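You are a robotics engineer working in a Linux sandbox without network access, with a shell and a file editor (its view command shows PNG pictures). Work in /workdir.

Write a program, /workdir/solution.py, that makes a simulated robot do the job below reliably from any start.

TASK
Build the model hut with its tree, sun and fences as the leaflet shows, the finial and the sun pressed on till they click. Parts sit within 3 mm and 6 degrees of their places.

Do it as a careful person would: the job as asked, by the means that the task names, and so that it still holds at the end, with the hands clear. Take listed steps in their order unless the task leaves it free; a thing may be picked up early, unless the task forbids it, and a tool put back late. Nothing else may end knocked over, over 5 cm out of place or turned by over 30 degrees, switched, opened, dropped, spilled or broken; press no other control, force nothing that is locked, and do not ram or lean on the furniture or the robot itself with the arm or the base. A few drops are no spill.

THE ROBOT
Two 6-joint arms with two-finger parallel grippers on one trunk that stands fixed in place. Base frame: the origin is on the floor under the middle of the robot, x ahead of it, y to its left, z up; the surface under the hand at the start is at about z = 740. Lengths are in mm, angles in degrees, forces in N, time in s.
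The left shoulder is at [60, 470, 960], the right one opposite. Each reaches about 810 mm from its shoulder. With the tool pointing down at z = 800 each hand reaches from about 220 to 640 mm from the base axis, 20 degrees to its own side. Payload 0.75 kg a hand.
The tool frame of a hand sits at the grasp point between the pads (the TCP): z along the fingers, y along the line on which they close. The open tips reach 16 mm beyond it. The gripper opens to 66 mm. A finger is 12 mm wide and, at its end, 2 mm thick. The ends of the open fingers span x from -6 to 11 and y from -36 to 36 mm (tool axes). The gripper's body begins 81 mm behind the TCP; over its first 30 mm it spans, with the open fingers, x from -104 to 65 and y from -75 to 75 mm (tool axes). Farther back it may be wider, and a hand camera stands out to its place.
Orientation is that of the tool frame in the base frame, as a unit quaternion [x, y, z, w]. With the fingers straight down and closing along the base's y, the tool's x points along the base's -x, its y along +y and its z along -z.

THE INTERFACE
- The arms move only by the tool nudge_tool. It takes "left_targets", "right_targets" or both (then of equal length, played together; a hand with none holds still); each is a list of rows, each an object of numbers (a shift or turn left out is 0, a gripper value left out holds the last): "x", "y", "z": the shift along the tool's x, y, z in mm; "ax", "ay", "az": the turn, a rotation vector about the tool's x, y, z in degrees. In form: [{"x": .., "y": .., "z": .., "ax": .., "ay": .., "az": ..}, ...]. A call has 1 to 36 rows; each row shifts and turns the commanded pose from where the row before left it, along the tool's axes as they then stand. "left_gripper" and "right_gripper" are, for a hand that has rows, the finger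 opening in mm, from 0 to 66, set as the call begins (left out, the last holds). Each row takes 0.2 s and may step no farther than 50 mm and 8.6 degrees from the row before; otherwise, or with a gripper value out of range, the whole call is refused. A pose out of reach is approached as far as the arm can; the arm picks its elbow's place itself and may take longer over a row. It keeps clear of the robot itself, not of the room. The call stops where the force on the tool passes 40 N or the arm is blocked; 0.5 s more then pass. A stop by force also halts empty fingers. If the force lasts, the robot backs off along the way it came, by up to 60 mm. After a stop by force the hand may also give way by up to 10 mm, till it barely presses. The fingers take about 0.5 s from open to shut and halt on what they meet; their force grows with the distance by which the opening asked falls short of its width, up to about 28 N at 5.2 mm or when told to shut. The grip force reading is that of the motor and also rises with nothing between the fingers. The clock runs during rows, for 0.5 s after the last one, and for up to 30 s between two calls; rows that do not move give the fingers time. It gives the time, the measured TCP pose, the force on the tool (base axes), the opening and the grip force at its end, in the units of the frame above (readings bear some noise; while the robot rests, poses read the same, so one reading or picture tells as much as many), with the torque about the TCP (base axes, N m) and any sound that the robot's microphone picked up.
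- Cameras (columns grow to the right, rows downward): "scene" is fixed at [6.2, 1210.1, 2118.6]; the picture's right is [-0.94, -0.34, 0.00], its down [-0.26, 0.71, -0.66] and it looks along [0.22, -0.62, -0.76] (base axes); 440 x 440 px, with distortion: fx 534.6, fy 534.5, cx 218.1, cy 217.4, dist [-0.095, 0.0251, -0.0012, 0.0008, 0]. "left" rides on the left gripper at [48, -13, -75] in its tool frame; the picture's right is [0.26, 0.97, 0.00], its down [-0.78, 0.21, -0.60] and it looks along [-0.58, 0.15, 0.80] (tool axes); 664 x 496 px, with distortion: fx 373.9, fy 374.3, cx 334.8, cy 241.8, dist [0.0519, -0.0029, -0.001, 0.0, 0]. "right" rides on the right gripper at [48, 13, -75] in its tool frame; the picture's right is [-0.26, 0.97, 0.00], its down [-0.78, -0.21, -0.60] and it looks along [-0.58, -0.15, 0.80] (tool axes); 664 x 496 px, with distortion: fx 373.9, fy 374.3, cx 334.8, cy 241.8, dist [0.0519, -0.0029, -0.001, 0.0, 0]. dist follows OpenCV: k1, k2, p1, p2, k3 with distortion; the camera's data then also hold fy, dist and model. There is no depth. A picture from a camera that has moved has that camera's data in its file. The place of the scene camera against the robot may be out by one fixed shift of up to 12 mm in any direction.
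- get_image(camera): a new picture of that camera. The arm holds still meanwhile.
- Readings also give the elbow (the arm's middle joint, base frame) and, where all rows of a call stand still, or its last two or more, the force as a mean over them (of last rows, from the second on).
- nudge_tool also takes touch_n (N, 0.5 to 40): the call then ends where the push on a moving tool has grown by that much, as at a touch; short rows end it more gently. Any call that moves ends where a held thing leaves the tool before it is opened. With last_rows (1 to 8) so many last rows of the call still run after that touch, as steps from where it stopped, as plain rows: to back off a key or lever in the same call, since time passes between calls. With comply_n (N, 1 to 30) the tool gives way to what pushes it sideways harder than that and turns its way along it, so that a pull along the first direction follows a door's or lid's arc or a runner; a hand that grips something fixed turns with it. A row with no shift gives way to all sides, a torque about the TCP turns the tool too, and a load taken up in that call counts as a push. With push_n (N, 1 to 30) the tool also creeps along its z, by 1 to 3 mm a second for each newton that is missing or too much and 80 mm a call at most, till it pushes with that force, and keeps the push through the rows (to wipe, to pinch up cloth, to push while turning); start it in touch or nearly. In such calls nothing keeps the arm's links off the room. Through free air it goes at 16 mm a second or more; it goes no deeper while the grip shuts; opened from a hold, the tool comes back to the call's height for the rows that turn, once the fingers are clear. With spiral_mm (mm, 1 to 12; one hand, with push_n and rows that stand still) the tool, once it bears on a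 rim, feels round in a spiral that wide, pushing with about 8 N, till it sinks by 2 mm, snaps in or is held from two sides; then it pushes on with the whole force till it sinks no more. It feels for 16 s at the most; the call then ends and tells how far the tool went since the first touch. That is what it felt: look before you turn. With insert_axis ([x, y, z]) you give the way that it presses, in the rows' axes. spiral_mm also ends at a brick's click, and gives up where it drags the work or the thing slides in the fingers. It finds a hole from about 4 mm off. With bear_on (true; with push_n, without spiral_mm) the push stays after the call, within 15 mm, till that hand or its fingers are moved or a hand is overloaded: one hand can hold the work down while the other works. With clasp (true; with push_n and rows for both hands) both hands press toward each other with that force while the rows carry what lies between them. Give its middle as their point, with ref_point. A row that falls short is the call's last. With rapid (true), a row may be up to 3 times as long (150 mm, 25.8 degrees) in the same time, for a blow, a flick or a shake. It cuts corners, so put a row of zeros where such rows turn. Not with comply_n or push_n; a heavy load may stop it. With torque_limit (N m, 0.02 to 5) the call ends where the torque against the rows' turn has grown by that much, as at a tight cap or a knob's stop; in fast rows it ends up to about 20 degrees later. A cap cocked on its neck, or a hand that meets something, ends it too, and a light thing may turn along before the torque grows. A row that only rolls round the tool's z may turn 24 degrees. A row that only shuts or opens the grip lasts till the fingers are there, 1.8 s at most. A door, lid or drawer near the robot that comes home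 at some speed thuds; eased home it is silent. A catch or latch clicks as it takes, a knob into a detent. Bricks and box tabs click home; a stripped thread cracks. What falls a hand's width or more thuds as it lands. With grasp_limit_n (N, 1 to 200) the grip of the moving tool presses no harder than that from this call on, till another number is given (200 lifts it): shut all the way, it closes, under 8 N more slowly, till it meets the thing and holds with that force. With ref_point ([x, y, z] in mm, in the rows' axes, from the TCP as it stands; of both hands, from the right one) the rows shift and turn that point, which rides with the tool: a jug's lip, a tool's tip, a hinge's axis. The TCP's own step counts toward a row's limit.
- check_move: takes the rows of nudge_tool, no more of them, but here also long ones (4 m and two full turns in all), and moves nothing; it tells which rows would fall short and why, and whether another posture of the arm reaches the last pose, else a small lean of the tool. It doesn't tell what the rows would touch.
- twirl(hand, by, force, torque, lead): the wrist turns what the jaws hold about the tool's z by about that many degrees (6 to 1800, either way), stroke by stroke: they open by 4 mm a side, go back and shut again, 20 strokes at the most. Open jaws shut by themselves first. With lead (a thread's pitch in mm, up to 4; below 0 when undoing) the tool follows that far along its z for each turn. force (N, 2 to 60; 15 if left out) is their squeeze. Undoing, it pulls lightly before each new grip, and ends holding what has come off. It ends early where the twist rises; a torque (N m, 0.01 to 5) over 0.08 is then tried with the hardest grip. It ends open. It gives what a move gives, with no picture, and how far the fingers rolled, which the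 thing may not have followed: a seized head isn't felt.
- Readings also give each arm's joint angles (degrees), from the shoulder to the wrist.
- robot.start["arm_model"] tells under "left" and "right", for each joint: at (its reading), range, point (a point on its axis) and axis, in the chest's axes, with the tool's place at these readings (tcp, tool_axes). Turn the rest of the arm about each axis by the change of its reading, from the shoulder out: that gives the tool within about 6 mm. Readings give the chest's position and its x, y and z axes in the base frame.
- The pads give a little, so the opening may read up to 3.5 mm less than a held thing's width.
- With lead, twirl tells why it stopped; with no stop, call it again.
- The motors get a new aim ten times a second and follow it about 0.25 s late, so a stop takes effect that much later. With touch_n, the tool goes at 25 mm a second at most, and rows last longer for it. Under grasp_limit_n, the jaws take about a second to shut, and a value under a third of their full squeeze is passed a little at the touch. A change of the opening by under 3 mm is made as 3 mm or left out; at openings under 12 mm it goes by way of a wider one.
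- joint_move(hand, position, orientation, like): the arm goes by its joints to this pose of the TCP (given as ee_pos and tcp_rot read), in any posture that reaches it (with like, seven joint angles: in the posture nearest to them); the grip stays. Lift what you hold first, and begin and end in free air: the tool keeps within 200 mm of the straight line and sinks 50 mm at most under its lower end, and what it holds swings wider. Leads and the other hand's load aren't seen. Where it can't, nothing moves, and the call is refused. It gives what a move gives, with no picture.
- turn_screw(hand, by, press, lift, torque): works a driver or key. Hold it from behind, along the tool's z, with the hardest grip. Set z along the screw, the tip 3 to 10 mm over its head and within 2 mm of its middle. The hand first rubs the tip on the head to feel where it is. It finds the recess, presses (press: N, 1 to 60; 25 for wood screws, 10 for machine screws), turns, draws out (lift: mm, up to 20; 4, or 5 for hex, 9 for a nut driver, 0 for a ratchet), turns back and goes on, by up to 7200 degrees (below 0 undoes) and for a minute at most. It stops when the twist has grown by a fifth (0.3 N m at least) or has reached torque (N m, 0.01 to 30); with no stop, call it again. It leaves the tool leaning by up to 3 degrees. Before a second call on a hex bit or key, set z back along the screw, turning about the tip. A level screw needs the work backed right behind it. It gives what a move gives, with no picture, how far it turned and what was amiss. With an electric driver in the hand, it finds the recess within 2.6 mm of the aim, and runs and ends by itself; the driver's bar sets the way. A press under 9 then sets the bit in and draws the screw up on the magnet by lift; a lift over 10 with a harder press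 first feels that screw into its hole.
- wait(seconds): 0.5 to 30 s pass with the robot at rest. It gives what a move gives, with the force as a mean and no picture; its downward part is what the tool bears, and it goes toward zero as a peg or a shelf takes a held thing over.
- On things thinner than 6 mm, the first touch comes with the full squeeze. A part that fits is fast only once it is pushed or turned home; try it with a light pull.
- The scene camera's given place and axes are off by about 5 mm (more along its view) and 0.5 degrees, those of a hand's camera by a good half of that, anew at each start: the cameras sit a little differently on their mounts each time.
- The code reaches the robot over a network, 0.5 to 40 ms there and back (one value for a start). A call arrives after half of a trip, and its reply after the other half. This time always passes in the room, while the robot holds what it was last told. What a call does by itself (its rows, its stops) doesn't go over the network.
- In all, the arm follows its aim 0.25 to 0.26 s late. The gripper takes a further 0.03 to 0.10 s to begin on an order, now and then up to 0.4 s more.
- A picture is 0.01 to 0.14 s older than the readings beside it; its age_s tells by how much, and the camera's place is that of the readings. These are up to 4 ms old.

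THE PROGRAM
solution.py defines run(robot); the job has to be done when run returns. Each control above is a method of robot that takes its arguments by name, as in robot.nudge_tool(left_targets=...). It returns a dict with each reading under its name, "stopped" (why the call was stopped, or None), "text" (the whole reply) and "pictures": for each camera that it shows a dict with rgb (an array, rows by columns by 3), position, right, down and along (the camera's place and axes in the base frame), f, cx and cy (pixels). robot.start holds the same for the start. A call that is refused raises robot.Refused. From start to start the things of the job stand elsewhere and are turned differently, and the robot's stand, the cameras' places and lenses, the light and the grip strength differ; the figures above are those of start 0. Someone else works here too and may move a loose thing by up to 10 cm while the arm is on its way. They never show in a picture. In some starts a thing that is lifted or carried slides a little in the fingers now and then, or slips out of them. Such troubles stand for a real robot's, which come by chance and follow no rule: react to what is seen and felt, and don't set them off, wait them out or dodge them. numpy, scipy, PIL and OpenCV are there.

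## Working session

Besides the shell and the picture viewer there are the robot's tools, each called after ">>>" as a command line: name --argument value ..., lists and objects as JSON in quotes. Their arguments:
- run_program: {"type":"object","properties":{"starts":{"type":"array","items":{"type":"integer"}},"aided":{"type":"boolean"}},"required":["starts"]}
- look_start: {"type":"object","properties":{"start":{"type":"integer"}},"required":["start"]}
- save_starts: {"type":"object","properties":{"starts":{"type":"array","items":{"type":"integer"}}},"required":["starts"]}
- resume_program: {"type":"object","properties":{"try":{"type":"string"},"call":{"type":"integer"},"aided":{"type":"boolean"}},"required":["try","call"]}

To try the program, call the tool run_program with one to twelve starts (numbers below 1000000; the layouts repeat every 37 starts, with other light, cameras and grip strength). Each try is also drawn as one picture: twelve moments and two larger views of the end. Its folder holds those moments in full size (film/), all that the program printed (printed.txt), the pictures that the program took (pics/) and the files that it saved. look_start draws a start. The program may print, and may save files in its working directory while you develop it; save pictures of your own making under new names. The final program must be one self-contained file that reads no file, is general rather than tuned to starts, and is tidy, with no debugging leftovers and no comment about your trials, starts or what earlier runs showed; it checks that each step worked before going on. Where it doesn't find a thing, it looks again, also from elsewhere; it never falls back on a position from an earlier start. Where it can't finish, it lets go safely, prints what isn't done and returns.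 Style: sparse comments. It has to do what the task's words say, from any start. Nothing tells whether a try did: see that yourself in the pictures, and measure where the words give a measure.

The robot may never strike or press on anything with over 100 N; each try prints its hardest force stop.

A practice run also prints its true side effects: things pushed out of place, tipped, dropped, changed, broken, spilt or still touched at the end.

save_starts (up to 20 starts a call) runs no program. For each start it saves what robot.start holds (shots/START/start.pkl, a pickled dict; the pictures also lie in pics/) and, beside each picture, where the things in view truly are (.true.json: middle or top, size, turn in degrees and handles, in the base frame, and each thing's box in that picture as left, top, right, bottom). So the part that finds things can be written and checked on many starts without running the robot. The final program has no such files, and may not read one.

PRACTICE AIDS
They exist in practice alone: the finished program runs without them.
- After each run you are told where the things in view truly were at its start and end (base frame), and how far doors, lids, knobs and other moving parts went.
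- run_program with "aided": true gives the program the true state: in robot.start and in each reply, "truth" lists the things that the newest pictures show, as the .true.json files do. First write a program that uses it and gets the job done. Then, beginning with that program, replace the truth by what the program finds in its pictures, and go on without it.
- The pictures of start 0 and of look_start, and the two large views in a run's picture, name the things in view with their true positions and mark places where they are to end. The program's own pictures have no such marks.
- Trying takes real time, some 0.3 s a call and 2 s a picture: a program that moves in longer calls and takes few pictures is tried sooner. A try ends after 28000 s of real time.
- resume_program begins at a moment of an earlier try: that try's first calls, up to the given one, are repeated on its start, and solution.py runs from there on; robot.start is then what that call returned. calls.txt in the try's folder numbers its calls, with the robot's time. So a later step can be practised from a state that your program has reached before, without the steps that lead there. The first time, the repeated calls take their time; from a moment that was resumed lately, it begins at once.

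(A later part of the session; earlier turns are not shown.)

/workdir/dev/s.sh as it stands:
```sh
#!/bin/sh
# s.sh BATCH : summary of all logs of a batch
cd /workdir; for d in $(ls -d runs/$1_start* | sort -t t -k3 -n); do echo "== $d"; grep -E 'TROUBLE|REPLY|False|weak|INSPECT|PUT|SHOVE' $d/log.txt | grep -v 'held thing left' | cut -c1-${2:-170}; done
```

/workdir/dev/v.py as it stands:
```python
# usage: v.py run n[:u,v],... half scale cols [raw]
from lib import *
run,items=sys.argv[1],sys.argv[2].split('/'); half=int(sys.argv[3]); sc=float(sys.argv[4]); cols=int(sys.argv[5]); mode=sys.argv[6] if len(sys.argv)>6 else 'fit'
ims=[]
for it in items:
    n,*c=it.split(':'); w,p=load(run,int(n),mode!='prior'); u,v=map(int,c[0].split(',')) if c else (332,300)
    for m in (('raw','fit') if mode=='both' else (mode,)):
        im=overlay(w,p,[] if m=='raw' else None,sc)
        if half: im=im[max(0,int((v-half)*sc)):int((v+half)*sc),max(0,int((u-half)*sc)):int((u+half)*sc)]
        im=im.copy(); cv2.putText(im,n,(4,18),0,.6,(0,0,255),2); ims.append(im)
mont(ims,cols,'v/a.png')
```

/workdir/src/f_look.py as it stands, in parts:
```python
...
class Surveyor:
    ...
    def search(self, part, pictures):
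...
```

>>> run_program --starts '[69,112,21,7,58,44,200,201]'

```text
start 69: the program ran to its end; ended at 1466 s after 755 calls; force stops 0; side effects: none; picture: runs/037_start69/film.png
truly, at the start (base frame, mm): model lawn middle [438.0, -41.0, 753.0], turned -83.0 degrees; grooved corner post middle [335.0, 358.0, 789.0], turned -83.0 degrees; grooved corner post middle [342.0, 302.0, 789.0], turned -83.0 degrees; grooved corner post middle [349.0, 247.0, 789.0], turned -83.0 degrees; grooved corner post middle [356.0, 191.0, 789.0], turned -83.0 degrees; door wall middle [475.0, 347.0, 783.0], turned -83.0 degrees; window wall middle [490.0, 238.0, 783.0], turned -83.0 degrees; plain wall middle [550.0, 357.0, 783.0], turned -83.0 degrees; plain wall middle [564.0, 248.0, 783.0], turned -83.0 degrees; picket fence middle [404.0, 338.0, 770.0], turned -83.0 degrees; picket fence middle [418.0, 229.0, 770.0], turned -83.0 degrees; large roof tier middle [534.0, -299.0, 772.0], turned -90.0 degrees; medium roof tier middle [380.0, -291.0, 776.0], turned -90.0 degrees; small roof tier middle [362.0, -419.0, 775.0], turned -90.0 degrees; tree trunk middle [452.0, -445.0, 801.0], turned -90.0 degrees; large tree crown middle [510.0, -433.0, 769.0], turned -90.0 degrees
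truly, at the end (base frame, mm): model lawn middle [368.0, -3.0, 753.0], turned -84.0 degrees; grooved corner post middle [347.0, -26.0, 795.0], turned 7.0 degrees; grooved corner post middle [337.0, 58.0, 795.0], turned -84.0 degrees; grooved corner post middle [421.0, 68.0, 795.0], turned -173.0 degrees; door wall middle [342.0, 16.0, 801.0], turned -84.0 degrees; plain wall middle [378.0, 63.0, 801.0], turned 6.0 degrees; picket fence middle [280.0, 66.0, 778.0], turned -84.0 degrees; picket fence middle [293.0, -45.0, 778.0], turned 97.0 degrees; large roof tier middle [384.0, 22.0, 850.0], turned -49.0 degrees; medium roof tier middle [384.0, 21.0, 875.0], turned -9.0 degrees; small roof tier middle [383.0, 21.0, 897.0], turned 37.0 degrees; large tree crown middle [421.0, -106.0, 839.0], turned -38.0 degrees; small tree crown middle [421.0, -106.0, 863.0], turned -22.0 degrees; sun pole middle [425.0, 132.0, 829.0], turned -100.0 degrees; roof finial middle [383.0, 21.0, 912.0], turned 8.0 degrees; wooden sun middle [425.0, 132.0, 909.0], turned 43.0 degrees
The model is built.

start 112: the program ran to its end; ended at 1676 s after 948 calls; force stops 0; side effects: none; picture: runs/037_start112/film.png
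truly, at the start (base frame, mm): model lawn middle [521.0, -7.0, 753.0], turned -88.0 degrees; grooved corner post middle [391.0, 382.0, 789.0], turned -92.0 degrees; grooved corner post middle [389.0, 326.0, 789.0], turned -92.0 degrees; grooved corner post middle [386.0, 270.0, 789.0], turned -92.0 degrees; grooved corner post middle [384.0, 214.0, 789.0], turned -92.0 degrees; door wall middle [528.0, 347.0, 783.0], turned -92.0 degrees; window wall middle [523.0, 237.0, 783.0], turned -92.0 degrees; plain wall middle [603.0, 344.0, 783.0], turned -92.0 degrees; plain wall middle [598.0, 234.0, 783.0], turned -92.0 degrees; picket fence middle [456.0, 350.0, 770.0], turned -92.0 degrees; picket fence middle [451.0, 240.0, 770.0], turned -92.0 degrees; large roof tier middle [584.0, -315.0, 772.0], turned -89.0 degrees; medium roof tier middle [430.0, -309.0, 776.0], turned -89.0 degrees; small roof tier middle [414.0, -437.0, 775.0], turned -89.0 degrees; tree trunk middle [504.0, -462.0, 801.0], turned -89.0 degrees; large tree crown middle [562.0, -450.0, 769.0], turned -89.0 degrees
truly, at the end (base frame, mm): model lawn middle [412.0, -5.0, 753.0], turned -86.0 degrees; grooved corner post middle [390.0, -27.0, 795.0], turned 4.0 degrees; grooved corner post middle [383.0, 57.0, 795.0], turned -86.0 degrees; grooved corner post middle [467.0, 63.0, 795.0], turned -176.0 degrees; door wall middle [387.0, 15.0, 801.0], turned -86.0 degrees; window wall middle [432.0, -25.0, 801.0], turned -176.0 degrees; plain wall middle [426.0, 60.0, 801.0], turned 3.0 degrees; picket fence middle [327.0, 67.0, 778.0], turned -86.0 degrees; picket fence middle [335.0, -45.0, 778.0], turned -86.0 degrees; large roof tier middle [430.0, 17.0, 850.0], turned -53.0 degrees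; medium roof tier middle [430.0, 18.0, 875.0], turned -13.0 degrees; small roof tier middle [429.0, 18.0, 897.0], turned 22.0 degrees; sun pole middle [475.0, 128.0, 829.0], turned -116.0 degrees; wooden sun middle [475.0, 128.0, 909.0], turned -107.0 degrees; hut roof board middle [511.0, -362.0, 749.0], turned -89.0 degrees; hut wall board middle [497.0, 293.0, 749.0], turned -93.0 degrees
Looking again: the medium roof slipped out of the fingers.
The model is built.

start 21: the program ran to its end; ended at 1619 s after 870 calls; force stops 0; side effects: none; picture: runs/037_start21/film.png
truly, at the start (base frame, mm): model lawn middle [458.0, 103.0, 753.0], turned 10.0 degrees; grooved corner post middle [344.0, 494.0, 789.0], turned -91.0 degrees; grooved corner post middle [342.0, 438.0, 789.0], turned -91.0 degrees; grooved corner post middle [341.0, 382.0, 789.0], turned -91.0 degrees; grooved corner post middle [340.0, 326.0, 789.0], turned -91.0 degrees; door wall middle [481.0, 462.0, 783.0], turned -91.0 degrees; window wall middle [478.0, 352.0, 783.0], turned -91.0 degrees; plain wall middle [556.0, 460.0, 783.0], turned -91.0 degrees; plain wall middle [553.0, 350.0, 783.0], turned -91.0 degrees; picket fence middle [409.0, 464.0, 770.0], turned -91.0 degrees; picket fence middle [406.0, 354.0, 770.0], turned -91.0 degrees; large roof tier middle [543.0, -136.0, 772.0], turned -91.0 degrees; medium roof tier middle [389.0, -126.0, 776.0], turned -91.0 degrees; small roof tier middle [347.0, -299.0, 775.0], turned -162.0 degrees; tree trunk middle [459.0, -281.0, 801.0], turned -91.0 degrees; large tree crown middle [517.0, -270.0, 769.0], turned -91.0 degrees
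truly, at the end (base frame, mm): model lawn middle [419.0, 59.0, 753.0], turned 6.0 degrees; grooved corner post middle [441.0, 37.0, 795.0], turned 96.0 degrees; grooved corner post middle [358.0, 28.0, 795.0], turned 6.0 degrees; grooved corner post middle [433.0, 120.0, 795.0], turned -174.0 degrees; grooved corner post middle [349.0, 111.0, 795.0], turned -84.0 degrees; door wall middle [399.0, 32.0, 801.0], turned 6.0 degrees; plain wall middle [354.0, 70.0, 801.0], turned -84.0 degrees; picket fence middle [350.0, -29.0, 778.0], turned 6.0 degrees; picket fence middle [462.0, -17.0, 778.0], turned -174.0 degrees; large roof tier middle [396.0, 74.0, 850.0], turned -70.0 degrees; medium roof tier middle [396.0, 74.0, 875.0], turned -54.0 degrees; small roof tier middle [395.0, 74.0, 897.0], turned 130.0 degrees; tree trunk middle [523.0, 109.0, 809.0], turned -49.0 degrees; large tree crown middle [522.0, 109.0, 839.0], turned -113.0 degrees; sun pole middle [284.0, 117.0, 829.0], turned -129.0 degrees; wooden sun middle [284.0, 117.0, 909.0], turned 164.0 degrees
The model is built.

start 7: the program ran to its end; ended at 1624 s after 877 calls; force stops 0; side effects: none; picture: runs/037_start7/film.png
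truly, at the start (base frame, mm): model lawn middle [521.0, 17.0, 753.0], turned -93.0 degrees; grooved corner post middle [340.0, 450.0, 789.0], turned -80.0 degrees; grooved corner post middle [350.0, 395.0, 789.0], turned -80.0 degrees; grooved corner post middle [360.0, 340.0, 789.0], turned -80.0 degrees; grooved corner post middle [370.0, 285.0, 789.0], turned -80.0 degrees; door wall middle [481.0, 446.0, 783.0], turned -80.0 degrees; window wall middle [501.0, 338.0, 783.0], turned -80.0 degrees; plain wall middle [555.0, 459.0, 783.0], turned -80.0 degrees; plain wall middle [574.0, 351.0, 783.0], turned -80.0 degrees; picket fence middle [410.0, 433.0, 770.0], turned -80.0 degrees; picket fence middle [430.0, 325.0, 770.0], turned -80.0 degrees; large roof tier middle [538.0, -240.0, 772.0], turned -89.0 degrees; medium roof tier middle [384.0, -236.0, 776.0], turned -89.0 degrees; small roof tier middle [366.0, -426.0, 773.0], turned 168.0 degrees; tree trunk middle [459.0, -388.0, 801.0], turned -89.0 degrees; large tree crown middle [517.0, -375.0, 769.0], turned -89.0 degrees
truly, at the end (base frame, mm): model lawn middle [367.0, 15.0, 753.0], turned -93.0 degrees; grooved corner post middle [341.0, -4.0, 795.0], turned -3.0 degrees; grooved corner post middle [346.0, 80.0, 795.0], turned -93.0 degrees; grooved corner post middle [430.0, 76.0, 795.0], turned 177.0 degrees; door wall middle [344.0, 38.0, 801.0], turned -93.0 degrees; plain wall middle [388.0, 78.0, 801.0], turned -3.0 degrees; picket fence middle [291.0, 96.0, 778.0], turned -93.0 degrees; picket fence middle [285.0, -16.0, 778.0], turned -93.0 degrees; large roof tier middle [387.0, 35.0, 850.0], turned -64.0 degrees; medium roof tier middle [387.0, 35.0, 875.0], turned -34.0 degrees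; small roof tier middle [387.0, 36.0, 897.0], turned -47.0 degrees; large tree crown middle [402.0, -94.0, 839.0], turned -63.0 degrees; small tree crown middle [402.0, -95.0, 863.0], turned -40.0 degrees; sun pole middle [444.0, 139.0, 829.0], turned -111.0 degrees; roof finial middle [387.0, 36.0, 912.0], turned 12.0 degrees; wooden sun middle [444.0, 139.0, 909.0], turned 180.0 degrees
The model is built.

start 58: the program ran to its end; ended at 1561 s after 852 calls; force stops 0; side effects: none; picture: runs/037_start58/film.png
truly, at the start (base frame, mm): model lawn middle [458.0, 103.0, 753.0], turned 10.0 degrees; grooved corner post middle [343.0, 494.0, 789.0], turned -91.0 degrees; grooved corner post middle [342.0, 438.0, 789.0], turned -91.0 degrees; grooved corner post middle [341.0, 382.0, 789.0], turned -91.0 degrees; grooved corner post middle [340.0, 326.0, 789.0], turned -91.0 degrees; door wall middle [481.0, 462.0, 783.0], turned -91.0 degrees; window wall middle [478.0, 352.0, 783.0], turned -91.0 degrees; plain wall middle [556.0, 460.0, 783.0], turned -91.0 degrees; plain wall middle [553.0, 350.0, 783.0], turned -91.0 degrees; picket fence middle [409.0, 464.0, 770.0], turned -91.0 degrees; picket fence middle [406.0, 354.0, 770.0], turned -91.0 degrees; large roof tier middle [543.0, -136.0, 772.0], turned -91.0 degrees; medium roof tier middle [389.0, -126.0, 776.0], turned -91.0 degrees; small roof tier middle [347.0, -299.0, 775.0], turned -162.0 degrees; tree trunk middle [459.0, -281.0, 801.0], turned -91.0 degrees; large tree crown middle [517.0, -269.0, 769.0], turned -91.0 degrees
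truly, at the end (base frame, mm): model lawn middle [418.0, 55.0, 753.0], turned 4.0 degrees; grooved corner post middle [434.0, 117.0, 795.0], turned -176.0 degrees; grooved corner post middle [350.0, 110.0, 795.0], turned -86.0 degrees; plain wall middle [393.0, 113.0, 801.0], turned -176.0 degrees; picket fence middle [347.0, -31.0, 778.0], turned 4.0 degrees; large roof tier middle [396.0, 72.0, 850.0], turned -71.0 degrees; medium roof tier middle [396.0, 72.0, 875.0], turned -103.0 degrees; small roof tier middle [396.0, 72.0, 897.0], turned 126.0 degrees; tree trunk middle [523.0, 103.0, 809.0], turned -84.0 degrees; large tree crown middle [523.0, 103.0, 839.0], turned -86.0 degrees; small tree crown middle [523.0, 103.0, 863.0], turned 6.0 degrees; sun pole middle [285.0, 117.0, 829.0], turned -131.0 degrees; roof finial middle [396.0, 72.0, 912.0], turned 48.0 degrees; wooden sun middle [285.0, 117.0, 909.0], turned -79.0 degrees; hut wall board middle [451.0, 408.0, 749.0], turned -91.0 degrees
The model is built.

start 44: the program ran to its end; ended at 1592 s after 862 calls; force stops 0; side effects: none; picture: runs/037_start44/film.png
truly, at the start (base frame, mm): model lawn middle [521.0, 18.0, 753.0], turned -93.0 degrees; grooved corner post middle [340.0, 450.0, 789.0], turned -80.0 degrees; grooved corner post middle [350.0, 395.0, 789.0], turned -80.0 degrees; grooved corner post middle [360.0, 340.0, 789.0], turned -80.0 degrees; grooved corner post middle [370.0, 285.0, 789.0], turned -80.0 degrees; door wall middle [481.0, 446.0, 783.0], turned -80.0 degrees; window wall middle [500.0, 338.0, 783.0], turned -80.0 degrees; plain wall middle [555.0, 460.0, 783.0], turned -80.0 degrees; plain wall middle [574.0, 351.0, 783.0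], turned -80.0 degrees; picket fence middle [410.0, 434.0, 770.0], turned -80.0 degrees; picket fence middle [430.0, 325.0, 770.0], turned -80.0 degrees; large roof tier middle [538.0, -240.0, 772.0], turned -89.0 degrees; medium roof tier middle [384.0, -236.0, 776.0], turned -89.0 degrees; small roof tier middle [366.0, -425.0, 773.0], turned 168.0 degrees; tree trunk middle [459.0, -388.0, 801.0], turned -89.0 degrees; large tree crown middle [517.0, -374.0, 769.0], turned -89.0 degrees
truly, at the end (base frame, mm): model lawn middle [370.0, 15.0, 753.0], turned -93.0 degrees; grooved corner post middle [345.0, -4.0, 795.0], turned -3.0 degrees; grooved corner post middle [349.0, 81.0, 795.0], turned -93.0 degrees; grooved corner post middle [434.0, 76.0, 795.0], turned 177.0 degrees; door wall middle [348.0, 38.0, 801.0], turned -93.0 degrees; window wall middle [388.0, -5.0, 801.0], turned 177.0 degrees; plain wall middle [392.0, 78.0, 801.0], turned -4.0 degrees; picket fence middle [294.0, 98.0, 778.0], turned -93.0 degrees; picket fence middle [289.0, -14.0, 783.0], turned -93.0 degrees; large roof tier middle [389.0, 37.0, 850.0], turned -49.0 degrees; medium roof tier middle [389.0, 37.0, 875.0], turned -32.0 degrees; small roof tier middle [389.0, 36.0, 897.0], turned -47.0 degrees; sun pole middle [449.0, 140.0, 829.0], turned -108.0 degrees; roof finial middle [389.0, 36.0, 912.0], turned 12.0 degrees; wooden sun middle [449.0, 140.0, 909.0], turned 119.0 degrees; hut wall board middle [461.0, 387.0, 749.0], turned -80.0 degrees
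Looking again: the large roof slipped out of the fingers.
Not done: a fence sits askew.

start 200: the program ran to its end; ended at 1681 s after 885 calls; force stops 0; side effects: none; picture: runs/037_start200/film.png
truly, at the start (base frame, mm): model lawn middle [528.0, 95.0, 753.0], turned 92.0 degrees; grooved corner post middle [332.0, 504.0, 789.0], turned -89.0 degrees; grooved corner post middle [333.0, 448.0, 789.0], turned -89.0 degrees; grooved corner post middle [334.0, 392.0, 789.0], turned -89.0 degrees; grooved corner post middle [335.0, 336.0, 789.0], turned -89.0 degrees; door wall middle [470.0, 478.0, 783.0], turned -89.0 degrees; window wall middle [473.0, 368.0, 783.0], turned -89.0 degrees; plain wall middle [545.0, 480.0, 783.0], turned -89.0 degrees; plain wall middle [548.0, 370.0, 783.0], turned -89.0 degrees; picket fence middle [398.0, 477.0, 770.0], turned -89.0 degrees; picket fence middle [401.0, 367.0, 770.0], turned -89.0 degrees; large roof tier middle [551.0, -169.0, 772.0], turned -92.0 degrees; medium roof tier middle [397.0, -155.0, 776.0], turned -92.0 degrees; small roof tier middle [375.0, -283.0, 775.0], turned -92.0 degrees; tree trunk middle [464.0, -312.0, 801.0], turned -92.0 degrees; large tree crown middle [522.0, -302.0, 769.0], turned -92.0 degrees
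truly, at the end (base frame, mm): model lawn middle [436.0, 101.0, 753.0], turned 78.0 degrees; grooved corner post middle [464.0, 115.0, 795.0], turned 168.0 degrees; grooved corner post middle [447.0, 33.0, 795.0], turned 78.0 degrees; grooved corner post middle [382.0, 133.0, 795.0], turned -102.0 degrees; grooved corner post middle [364.0, 51.0, 795.0], turned -12.0 degrees; window wall middle [422.0, 124.0, 801.0], turned 168.0 degrees; plain wall middle [405.0, 42.0, 801.0], turned -13.0 degrees; plain wall middle [373.0, 92.0, 801.0], turned 78.0 degrees; picket fence middle [498.0, 8.0, 778.0], turned 78.0 degrees; picket fence middle [522.0, 117.0, 778.0], turned -102.0 degrees; large roof tier middle [415.0, 83.0, 850.0], turned -88.0 degrees; medium roof tier middle [415.0, 84.0, 875.0], turned 48.0 degrees; small roof tier middle [415.0, 84.0, 897.0], turned 63.0 degrees; tree trunk middle [420.0, 214.0, 809.0], turned -39.0 degrees; large tree crown middle [420.0, 214.0, 839.0], turned 3.0 degrees; small tree crown middle [420.0, 214.0, 863.0], turned -3.0 degrees
The model is built.

start 201: the program ran to its end; ended at 1473 s after 859 calls; force stops 0; side effects: none; picture: runs/037_start201/film.png
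truly, at the start (base frame, mm): model lawn middle [463.0, -2.0, 753.0], turned 162.0 degrees; grooved corner post middle [340.0, 428.0, 789.0], turned -87.0 degrees; grooved corner post middle [343.0, 372.0, 789.0], turned -87.0 degrees; grooved corner post middle [346.0, 316.0, 789.0], turned -87.0 degrees; grooved corner post middle [349.0, 260.0, 789.0], turned -87.0 degrees; door wall middle [479.0, 407.0, 783.0], turned -87.0 degrees; window wall middle [485.0, 297.0, 783.0], turned -87.0 degrees; plain wall middle [554.0, 411.0, 783.0], turned -87.0 degrees; plain wall middle [560.0, 301.0, 783.0], turned -87.0 degrees; picket fence middle [407.0, 402.0, 770.0], turned -87.0 degrees; picket fence middle [414.0, 293.0, 770.0], turned -87.0 degrees; large roof tier middle [534.0, -249.0, 772.0], turned -90.0 degrees; medium roof tier middle [380.0, -241.0, 776.0], turned -90.0 degrees; small roof tier middle [356.0, -400.0, 775.0], turned 168.0 degrees; tree trunk middle [452.0, -395.0, 801.0], turned -90.0 degrees; large tree crown middle [510.0, -383.0, 769.0], turned -90.0 degrees
truly, at the end (base frame, mm): model lawn middle [414.0, 95.0, 753.0], turned -179.0 degrees; grooved corner post middle [393.0, 119.0, 795.0], turned -89.0 degrees; grooved corner post middle [478.0, 121.0, 795.0], turned -179.0 degrees; grooved corner post middle [479.0, 36.0, 795.0], turned 91.0 degrees; door wall middle [436.0, 120.0, 801.0], turned 0.0 degrees; plain wall middle [478.0, 78.0, 801.0], turned -89.0 degrees; picket fence middle [491.0, 176.0, 778.0], turned 1.0 degrees; picket fence middle [379.0, 175.0, 778.0], turned -179.0 degrees; large roof tier middle [434.0, 77.0, 850.0], turned -101.0 degrees; medium roof tier middle [435.0, 77.0, 875.0], turned -162.0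 degrees; small roof tier middle [435.0, 77.0, 897.0], turned 107.0 degrees; large tree crown middle [307.0, 55.0, 839.0], turned -29.0 degrees; small tree crown middle [307.0, 54.0, 863.0], turned 96.0 degrees; sun pole middle [543.0, 25.0, 829.0], turned 167.0 degrees; roof finial middle [435.0, 77.0, 912.0], turned 58.0 degrees; wooden sun middle [543.0, 25.0, 909.0], turned -113.0 degrees
The model is built.
```

```bash
cd /workdir; dev/s.sh 037 170; sed -n '/CHECKPOINT seat17/,$p' runs/037_start44/log.txt | cut -c1-200; grep -h -B3 'slipped' runs/037_start{44,112}/log.txt | grep -v '   pic' | cut -c1-200
```

```text
== runs/037_start7
  90  208  ENTER pos False [ 1. -1.] [7 7] [ 1.23  3.16 12.47 -0.01  0.54  0.02]
 131  270  ENTER pos False [1. 1.] [7 7] [-2.68  1.52 12.21 -0.65  0.64  0.15]
 313  549  ENTER dw False [1. 1.] [3.5 0. ] [ 1.16  3.76 70.56  0.73 -0.39 -0.56]
 443  752  SHOVE left [ 1.14  2.52 -0.07]
 777 1360  SHOVE left [ 6.08 -7.58  0.53]
 833 1462  ENTER fen False [ 1. -1.] [ 2.5 12. ] [ 2.89  3.81  9.75  0.48 -0.59  0.05]
 876 1540 INSPECT pos:0.09 pos:0.21 pos:0.17 pos:0.11 pw:0.18 pw:0.24 dw:0.19 ww:0.14 lr:0.63 mr:0.64 sr:0.58 fin:0.59 pol:0.36 tru:0.16 lc:0.19 sc:0.29 sun:0.48 fen:0.18
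== runs/037_start21
 165  305  ENTER pos False [1. 1.] [7 7] [-0.53  0.56 10.67  0.38 -0.15 -0.4 ]
 450  713  ENTER fin False [0.71 0.71] [0 0] [ 0.67  0.42 14.31 -0.13 -0.07  0.  ]
 674 1069     lower False [-0.25 -0.71  5.15] [-3.3, 1.0, 5.2]
 869 1454 INSPECT pos:0.20 pos:0.12 pos:0.25 pos:0.14 pw:0.25 pw:0.22 dw:0.28 ww:0.13 lr:0.42 mr:0.41 sr:0.30 fin:0.42 pol:0.17 tru:0.05 lc:0.16 sc:0.13 sun:0.52 fen:0.20
== runs/037_start44
 123  268  ENTER pos False [1. 1.] [7 7] [-2.17  1.   12.19  0.16  0.04  0.26]
 374  672 TROUBLE the large roof slipped out of the fingers | checked < reaches < travel < mate < fill pic 97
 469  831  SHOVE left [ 0.09  2.17 -0.36]
 861 1541 INSPECT pos:0.11 pos:0.09 pos:0.19 pos:0.07 pw:0.32 pw:0.23 dw:0.22 ww:0.35 lr:0.38 mr:0.45 sr:0.28 fin:0.38 pol:0.37 tru:0.14 lc:0.21 sc:0.22 sun:0.49 fen:1.38
== runs/037_start58
 170  301  ENTER pos False [1. 1.] [7 7] [-0.39  0.84 11.21 -0.98 -0.33  0.28]
 661 1010     lower False [ 1.02 -1.79  4.64] [4.6, 0.0, 6.3]
 822 1324  SHOVE left [-1.56 -0.79 -1.3 ]
 851 1376 INSPECT pos:0.11 pos:0.08 pos:0.14 pos:0.17 pw:0.16 pw:0.16 dw:0.29 ww:0.22 lr:0.58 mr:0.57 sr:0.35 fin:0.39 pol:0.35 tru:0.12 lc:0.16 sc:0.22 sun:0.48 fen:0.15
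== runs/037_start69
 584  906     lower False [ 1.33 -1.43  3.79] [1.1, -0.9, 6.2]
 754 1227 INSPECT pos:0.12 pos:0.11 pos:0.07 pos:0.19 pw:0.32 pw:0.22 dw:0.13 ww:0.35 lr:0.42 mr:0.46 sr:0.27 fin:0.41 pol:0.41 tru:0.11 lc:0.23 sc:0.22 sun:0.39 fen:0.10
== runs/037_start112
  81  163  ENTER pos False [ 1. -1.] [7 7] [ 1.26  2.02 12.08  0.3  -0.47 -0.3 ]
 417  616 TROUBLE the medium roof slipped out of the fingers | checked < take < fill pic 108
 490  717  SHOVE right [-1.53  2.84  0.06]
 540  781  SHOVE left [ 0.18  2.84 -1.41]
 559  805  SHOVE left [-1.82  0.7   0.36]
 634  932  SHOVE left [-1.5   2.24  0.08]
 834 1269  weak hold 0.55 pic 208
 850 1304  ENTER fen False [-1. -1.] [1.25 6.  ] [ 1.34  3.38 10.24  0.06 -0.31 -0.09]
 908 1404  ENTER fen False [ 1. -1.] [ 2.5 12. ] [ 1.95  1.87  9.84  0.34 -0.46 -0.25]
 947 1482 INSPECT pos:0.08 pos:0.18 pos:0.18 pos:0.32 pw:0.22 pw:0.33 dw:0.23 ww:0.23 lr:0.62 mr:0.68 sr:0.42 fin:0.34 pol:0.35 tru:0.12 lc:0.11 sc:0.24 sun:0.43 fen:0.18
== runs/037_start200
 391  703  SHOVE left [-2.25  1.22  0.36]
 453  797  ENTER fin False [0.71 0.71] [0 0] [ 0.97 -0.77 14.3   0.12  0.66  0.  ]
 790 1456  weak hold 0.37 pic 194
 884 1634 INSPECT pos:0.16 pos:0.14 pos:0.17 pos:0.04 pw:0.21 pw:0.31 dw:0.17 ww:0.26 lr:0.37 mr:0.56 sr:0.56 fin:0.65 pol:0.39 tru:0.06 lc:0.19 sc:0.16 sun:0.47 fen:0.20
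== runs/037_start201
  89  184  ENTER pos False [1. 1.] [7 7] [-0.81  1.22 11.11 -0.25 -0.42 -0.2 ]
 103  198  ENTER pos False [ 1. -1.] [7 7] [-2.06  2.01 12.21 -0.64  0.38 -0.23]
 117  211  ENTER pos False [-1. -1.] [7 7] [-2.    3.85 12.17  0.46  0.41  0.03]
 132  225  ENTER pos False [-1.  1.] [7 7] [-2.53  2.95 12.4   0.4   0.26  0.1 ]
 147  239  ENTER pos False [1. 1.] [7 7] [-0.63  0.7  11.03 -0.79  0.16 -0.05]
 486  701  SHOVE left [3.62 3.39 0.36]
 600  887  SHOVE left [3.13 1.57 1.09]
 803 1196  ENTER fen False [ 1. -1.] [ 2.5 12. ] [-0.65  1.94 10.04  0.1   0.02 -0.06]
 858 1298 INSPECT pos:0.21 pos:0.19 pos:0.10 pos:0.23 pw:0.33 pw:0.14 dw:0.27 ww:0.41 lr:0.70 mr:0.62 sr:0.42 fin:0.39 pol:0.32 tru:0.16 lc:0.27 sc:0.37 sun:0.41 fen:0.09
 784 1391    CHECKPOINT seat17 call 784
 784 1392 TAKE fence left cost 1.6 lean 0 [25.5  0.  35. ] 6 22 22 from [433.7 323.8 748. ] yaw 100 tilt 0.0 to [289. -15. 756.] pic 198
 788 1401    pic 198 l law:98 tra:100 fen:93
 794 1405  closed 4.6 27.9 [ 1.38 -0.    0.35 -0.    0.02 -0.  ]
 796 1408    pic 199 l law:90 tra:100 fen:92
 796 1408  held 4.6 [ 0.37  0.06  0.23 -0.13  0.19 -0.01]
 800 1421    pic 200 r law:97 tra:100 fen:95 pos:87
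 800 1421    pic 201 l law:100 tra:66 fen:93 pos:97
 800 1421  sight 0.94 hold [-28.79   0.05 -41.43] rel [-0.02  4.46 38.82 12.71 -2.24  0.21] seat [0. 0. 0.] pic 201
 801 1423     at [ 2.59  2.2  18.24 12.13 -2.68 -0.02] err [0.83 0.61 1.28] F [1.2, -2.2, 2.9]
 802 1423     at [ 2.21  2.06 17.35 12.13 -2.68 -0.18] err [0.46 0.46 0.39] F [1.3, -2.6, 3.2]
 803 1424     at [ 1.26  1.34 13.72 12.05 -2.44 -0.18] err [-0.49 -0.25 -0.24] F [-1.1, 3.4, 2.4]
 804 1424     at [ 1.53  1.34 13.61 12.04 -2.44  0.07] err [-0.22 -0.25 -0.36] F [-2.8, 10.8, 1.3]
 805 1431     at [ 0.75 -0.96  5.41  0.22 -0.26 -0.16] err [2.05 0.34 2.41] F [-6.1, 13.1, 4.1]
 806 1434     at [ 1.71 -0.62  1.   -0.1  -0.27 -0.16] err [ 1.71 -0.62  0.58] F [-6.0, 11.8, 4.8]
 806 1434  ENTER fen True [-1. -1.] [ 2.5 12. ] [ 1.71 -0.62  1.   -0.1  -0.27 -0.16]
 810 1440    pic 202 r law:95 tra:100 fen:49 pos:82
 810 1441    pic 203 l law:80 tra:94 fen:57 pos:94
 810 1441    pic 202 r law:94 tra:100 fen:49 pos:81
 810 1442    pic 203 l law:73 tra:94 fen:77 pos:92
 810 1442    pic 202 r law:94 tra:100 fen:51 pos:81
 810 1443    pic 203 l law:71 tra:94 fen:80 pos:93
 810 1443 GAUGE fence 0.63 [ 0.85  0.4   0.76  0.04  1.37 -0.61] misfit 0.54 pic 203
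 810 1443    CHECKPOINT seat18 call 810
 810 1443 TAKE fence left cost 1.5 lean 10 [-8.5  0.  30. ] 6 22 22 from [415.  432.3 748. ] yaw 99 tilt 0.0 to [295.  97. 756.] pic 204
 813 1451    pic 204 l law:97 tra:100 tra:98 fen:93
 820 1456  closed 4.6 28.1 [ 0.65 -0.    1.03 -0.    0.12 -0.  ]
 822 1459    pic 205 l law:24 tra:98 tra:98 fen:95
 822 1459  held 4.6 [-0.74  0.07  1.74 -0.24 -0.79  0.12]
 826 1472    pic 206 r law:86 fen:90
 826 1472    pic 207 l law:99 tra:30 fen:94 pos:91
 826 1472  sight 0.92 hold [  1.88   0.42 -39.62] rel [-1.83  6.7  39.7  13.43  1.84  0.31] seat [0. 0. 0.] pic 207
 827 1473     at [ 0.64  3.07 19.87 12.29  2.04  0.01] err [2.4  1.48 2.9 ] F [1.3, -1.6, 3.2]
 828 1474     at [-1.75  1.5  17.04 12.04  2.45 -0.01] err [ 0.   -0.09  0.08] F [1.1, -2.1, 3.1]
 829 1475     at [-3.14  0.64 12.42 11.72  2.77 -0.11] err [-1.38 -0.96 -1.55] F [-0.6, -0.2, 3.9]
 830 1476     at [-1.46  2.   14.69 12.22  2.29 -0.16] err [0.29 0.41 0.73] F [1.9, -1.9, -6.6]
 831 1482     at [ 0.87 -1.06  3.75 -0.02  0.13  0.11] err [-0.43  0.24  0.75] F [-4.2, 5.7, 1.7]
 832 1485     at [ 1.04 -0.69  0.54  0.15 -0.34  0.21] err [ 1.04 -0.69  1.8 ] F [1.2, -2.7, 8.9]
 832 1485  ENTER fen True [ 1. -1.] [ 2.5 12. ] [ 1.04 -0.69  0.54  0.15 -0.34  0.21]
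 836 1491    pic 208 r law:83 fen:74
 836 1491    pic 209 l law:78 tra:27 fen:93 pos:84
 836 1491    pic 208 r law:83 fen:76
 836 1492    pic 209 l law:77 tra:27 fen:89 pos:81
 836 1492 GAUGE fence 0.84 [-0.17 -0.2  -0.19  0.1  -0.11  0.2 ] misfit 0.13 pic 209
 839 1498    pic 210 l law:85 tra:100
 841 1501    pic 211 l law:95 tra:100 tra:100
 841 1502    pic 210 l law:83 tra:100 fin:100 lr:95 mr:73 sr:61
 841 1502    pic 211 l law:96 tra:100 tra:100 fin:92 pos:71 pos:83 dw:94 lr:92 mr:88 sr:85
 841 1503    pic 210 l law:85 tra:100 fin:100 lr:95 mr:72 sr:58
 841 1503    pic 211 l law:94 tra:100 tra:100 fin:96 pos:71 pos:82 dw:94 lr:94 mr:86 sr:85
 841 1504    pic 210 l law:84 tra:100 fin:100 lr:95 mr:74 sr:56
 841 1504    pic 211 l law:94 tra:100 tra:100 fin:96 pos:71 pos:83 dw:94 lr:94 mr:86 sr:86
 841 1504 MEASURE finial [ 0.05 -0.55] [-0.26 -0.54] [0.16 0.04] [ 0.11 -0.33] pic 211
 844 1510    pic 212 r law:89 tra:98
 846 1513    pic 213 r law:96 tra:100 tra:100
 846 1513    pic 212 r law:88 tra:98 sc:85 lc:99
 846 1513    pic 213 r law:97 tra:100 tra:100 sc:62 ww:99 tru:99 lc:96
 846 1514    pic 212 r law:88 tra:98 sc:87 lc:99
 846 1514    pic 213 r law:97 tra:100 tra:100 sc:63 ww:99 tru:94 lc:96
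 846 1514    pic 212 r law:88 tra:98 sc:93 lc:99
 846 1514    pic 213 r law:97 tra:100 tra:100 sc:65 ww:99 tru:99 lc:95
 846 1514 MEASURE small crown [0.04 0.35] [-0.29  0.57] [0.23 0.34] pic 213
 849 1519    pic 214 l law:99 tra:100
 851 1523    pic 215 l law:94 tra:100 tra:70
 851 1523    pic 214 l law:100 tra:100 sun:100 pol:100
 851 1523    pic 215 l law:94 tra:100 tra:72 sun:100 pos:90 pol:100
 851 1523 MEASURE sun [-0.45  0.58] [-0.4   0.33] pic 215
 854 1529    pic 216 r law:93 tra:97
 856 1532    pic 217 r law:78
 856 1532    pic 216 r law:94 tra:97 fen:38 pos:84 dw:96
 856 1532    pic 217 r law:80 fen:48 pos:72
 856 1533    pic 216 r law:94 tra:97 fen:50 pos:84 dw:96
 856 1533    pic 217 r law:81 fen:60 pos:73
 856 1533    pic 216 r law:94 tra:97 fen:83 pos:84 dw:96
 856 1533    pic 217 r law:84 fen:74 pos:86
 856 1533 MEASURE fence [0.09 0.67] pic 217
 859 1538    pic 218 l law:98 tra:100 tra:71
 861 1541    pic 219 l law:100
 861 1541    pic 218 l law:98 tra:100 tra:65 fen:89 pos:89 dw:99
 861 1541    pic 219 l law:98 fen:82 pos:91
 861 1541 MEASURE fence [-0.31 -0.16] pic 219
 861 1541 INSPECT pos:0.11 pos:0.09 pos:0.19 pos:0.07 pw:0.32 pw:0.23 dw:0.22 ww:0.35 lr:0.38 mr:0.45 sr:0.28 fin:0.38 pol:0.37 tru:0.14 lc:0.21 sc:0.22 sun:0.49 fen:1.38 fen:0.12
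 373  670  held 35.0 [-0.56  0.17 -0.39 -0.01  0.01  0.11]
 374  672 REPLY stopped in row 6 (right hand): the held thing left the tool; the commanded pose is now the measured one ["right joints allow a turn about the tool's z of: [180.0, -170.0]", 'stopped in
 374  672 TROUBLE the large roof slipped out of the fingers | checked < reaches < travel < mate < fill pic 97
--
 416  614  closed 23.1 24.9 [ 0.46  0.    0.21 -0.02  0.03 -0.07]
 417  616 REPLY stopped in row 9 (right hand): the held thing left the tool; the commanded pose is now the measured one ["right joints allow a turn about the tool's z of: [90.0, -250.0]", 'stopped in 
 417  616 TROUBLE the medium roof slipped out of the fingers | checked < take < fill pic 108
```

```bash
cd /workdir; grep -h GAUGE runs/03[067]_start*/log.txt | python -c "
import sys,re,collections
d=collections.defaultdict(list)
for l in sys.stdin:
    m=re.search(r'GAUGE (.*) (\d\.\d\d) \[',l); d[m[1]].append(float(m[2]))
for k,v in d.items(): print(k,len(v),sorted(v)[:10])
"; cat dev/ex3.py; cat dev/q2.py | head -30; python dev/v.py 037_start44 202/203/216/217 200 1 2 both
```

```text
post 72 [0.86, 0.86, 0.86, 0.87, 0.88, 0.88, 0.89, 0.89, 0.89, 0.89]
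plain wall 36 [0.9, 0.9, 0.9, 0.91, 0.94, 0.94, 0.95, 0.95, 0.95, 0.96]
door wall 18 [0.89, 0.91, 0.91, 0.92, 0.93, 0.93, 0.93, 0.93, 0.93, 0.94]
window wall 18 [0.86, 0.9, 0.92, 0.93, 0.93, 0.93, 0.94, 0.95, 0.95, 0.95]
large roof 18 [0.68, 0.68, 0.72, 0.74, 0.74, 0.75, 0.75, 0.77, 0.77, 0.77]
medium roof 18 [0.74, 0.76, 0.78, 0.79, 0.8, 0.8, 0.81, 0.81, 0.82, 0.82]
small roof 18 [0.59, 0.67, 0.79, 0.8, 0.81, 0.81, 0.81, 0.82, 0.83, 0.84]
finial 54 [0.81, 0.87, 0.88, 0.92, 0.92, 0.93, 0.93, 0.93, 0.94, 0.94]
pole 18 [0.8, 0.85, 0.85, 0.86, 0.92, 0.93, 0.94, 0.94, 0.94, 0.94]
trunk 18 [0.93, 0.93, 0.94, 0.95, 0.95, 0.95, 0.95, 0.96, 0.96, 0.96]
large crown 18 [0.81, 0.82, 0.86, 0.87, 0.87, 0.88, 0.89, 0.89, 0.89, 0.89]
small crown 18 [0.74, 0.83, 0.83, 0.86, 0.88, 0.89, 0.89, 0.89, 0.91, 0.93]
sun 54 [0.91, 0.93, 0.93, 0.94, 0.94, 0.94, 0.94, 0.95, 0.96, 0.96]
fence 36 [0.63, 0.78, 0.79, 0.81, 0.83, 0.83, 0.83, 0.83, 0.84, 0.85]
from ex import *
for k,(run,ns,name,place) in enumerate(cases(sys.argv[2].split(','),sys.argv[1].split(','))):
    w,pics,part=pictures(run,ns,name); was=pose_str(part.pose()) if part.T is not None else None
    out=[]
    for _ in range(1+(part.kind is SUN)):
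        part.sure=identify(w,pics,part,place); out.append((part.sure,round(angle(part.pose()[:3,2],UP)) if part.T is not None else None))
    print(k,run,ns,'was',was,'->',out,part.middle().round(1) if part.T is not None else None,flush=True)
from lib import *
def state(run,name):
    w=load(run,1,False)[0]; undump(w,pickle.load(open(f'/workdir/runs/{run}/dbg/{name}.state','rb'))); return w
if __name__=='__main__':
  for run,c in (('022_start1',308),('022_start2',366)):
    w=state(run,c)
    for arm in w.arms:
        O=Obstacles(w,arm,[None],floor=TABLE+45); q=arm.joints(frame((300,470*arm.sign,1060),DOWN))
        print(arm.side,arm.q,arm.pose()[:3,3],O.gap(arm.balls()),Obstacles(w,arm,alone=True).gap(arm.balls()),q)
        print([round(O.gap(arm.balls(x)),1) for x in np.linspace(arm.q,q,12)])
        try: print(np.array(route(w,arm,q,66)))
        except Trouble as e: print(e)
```

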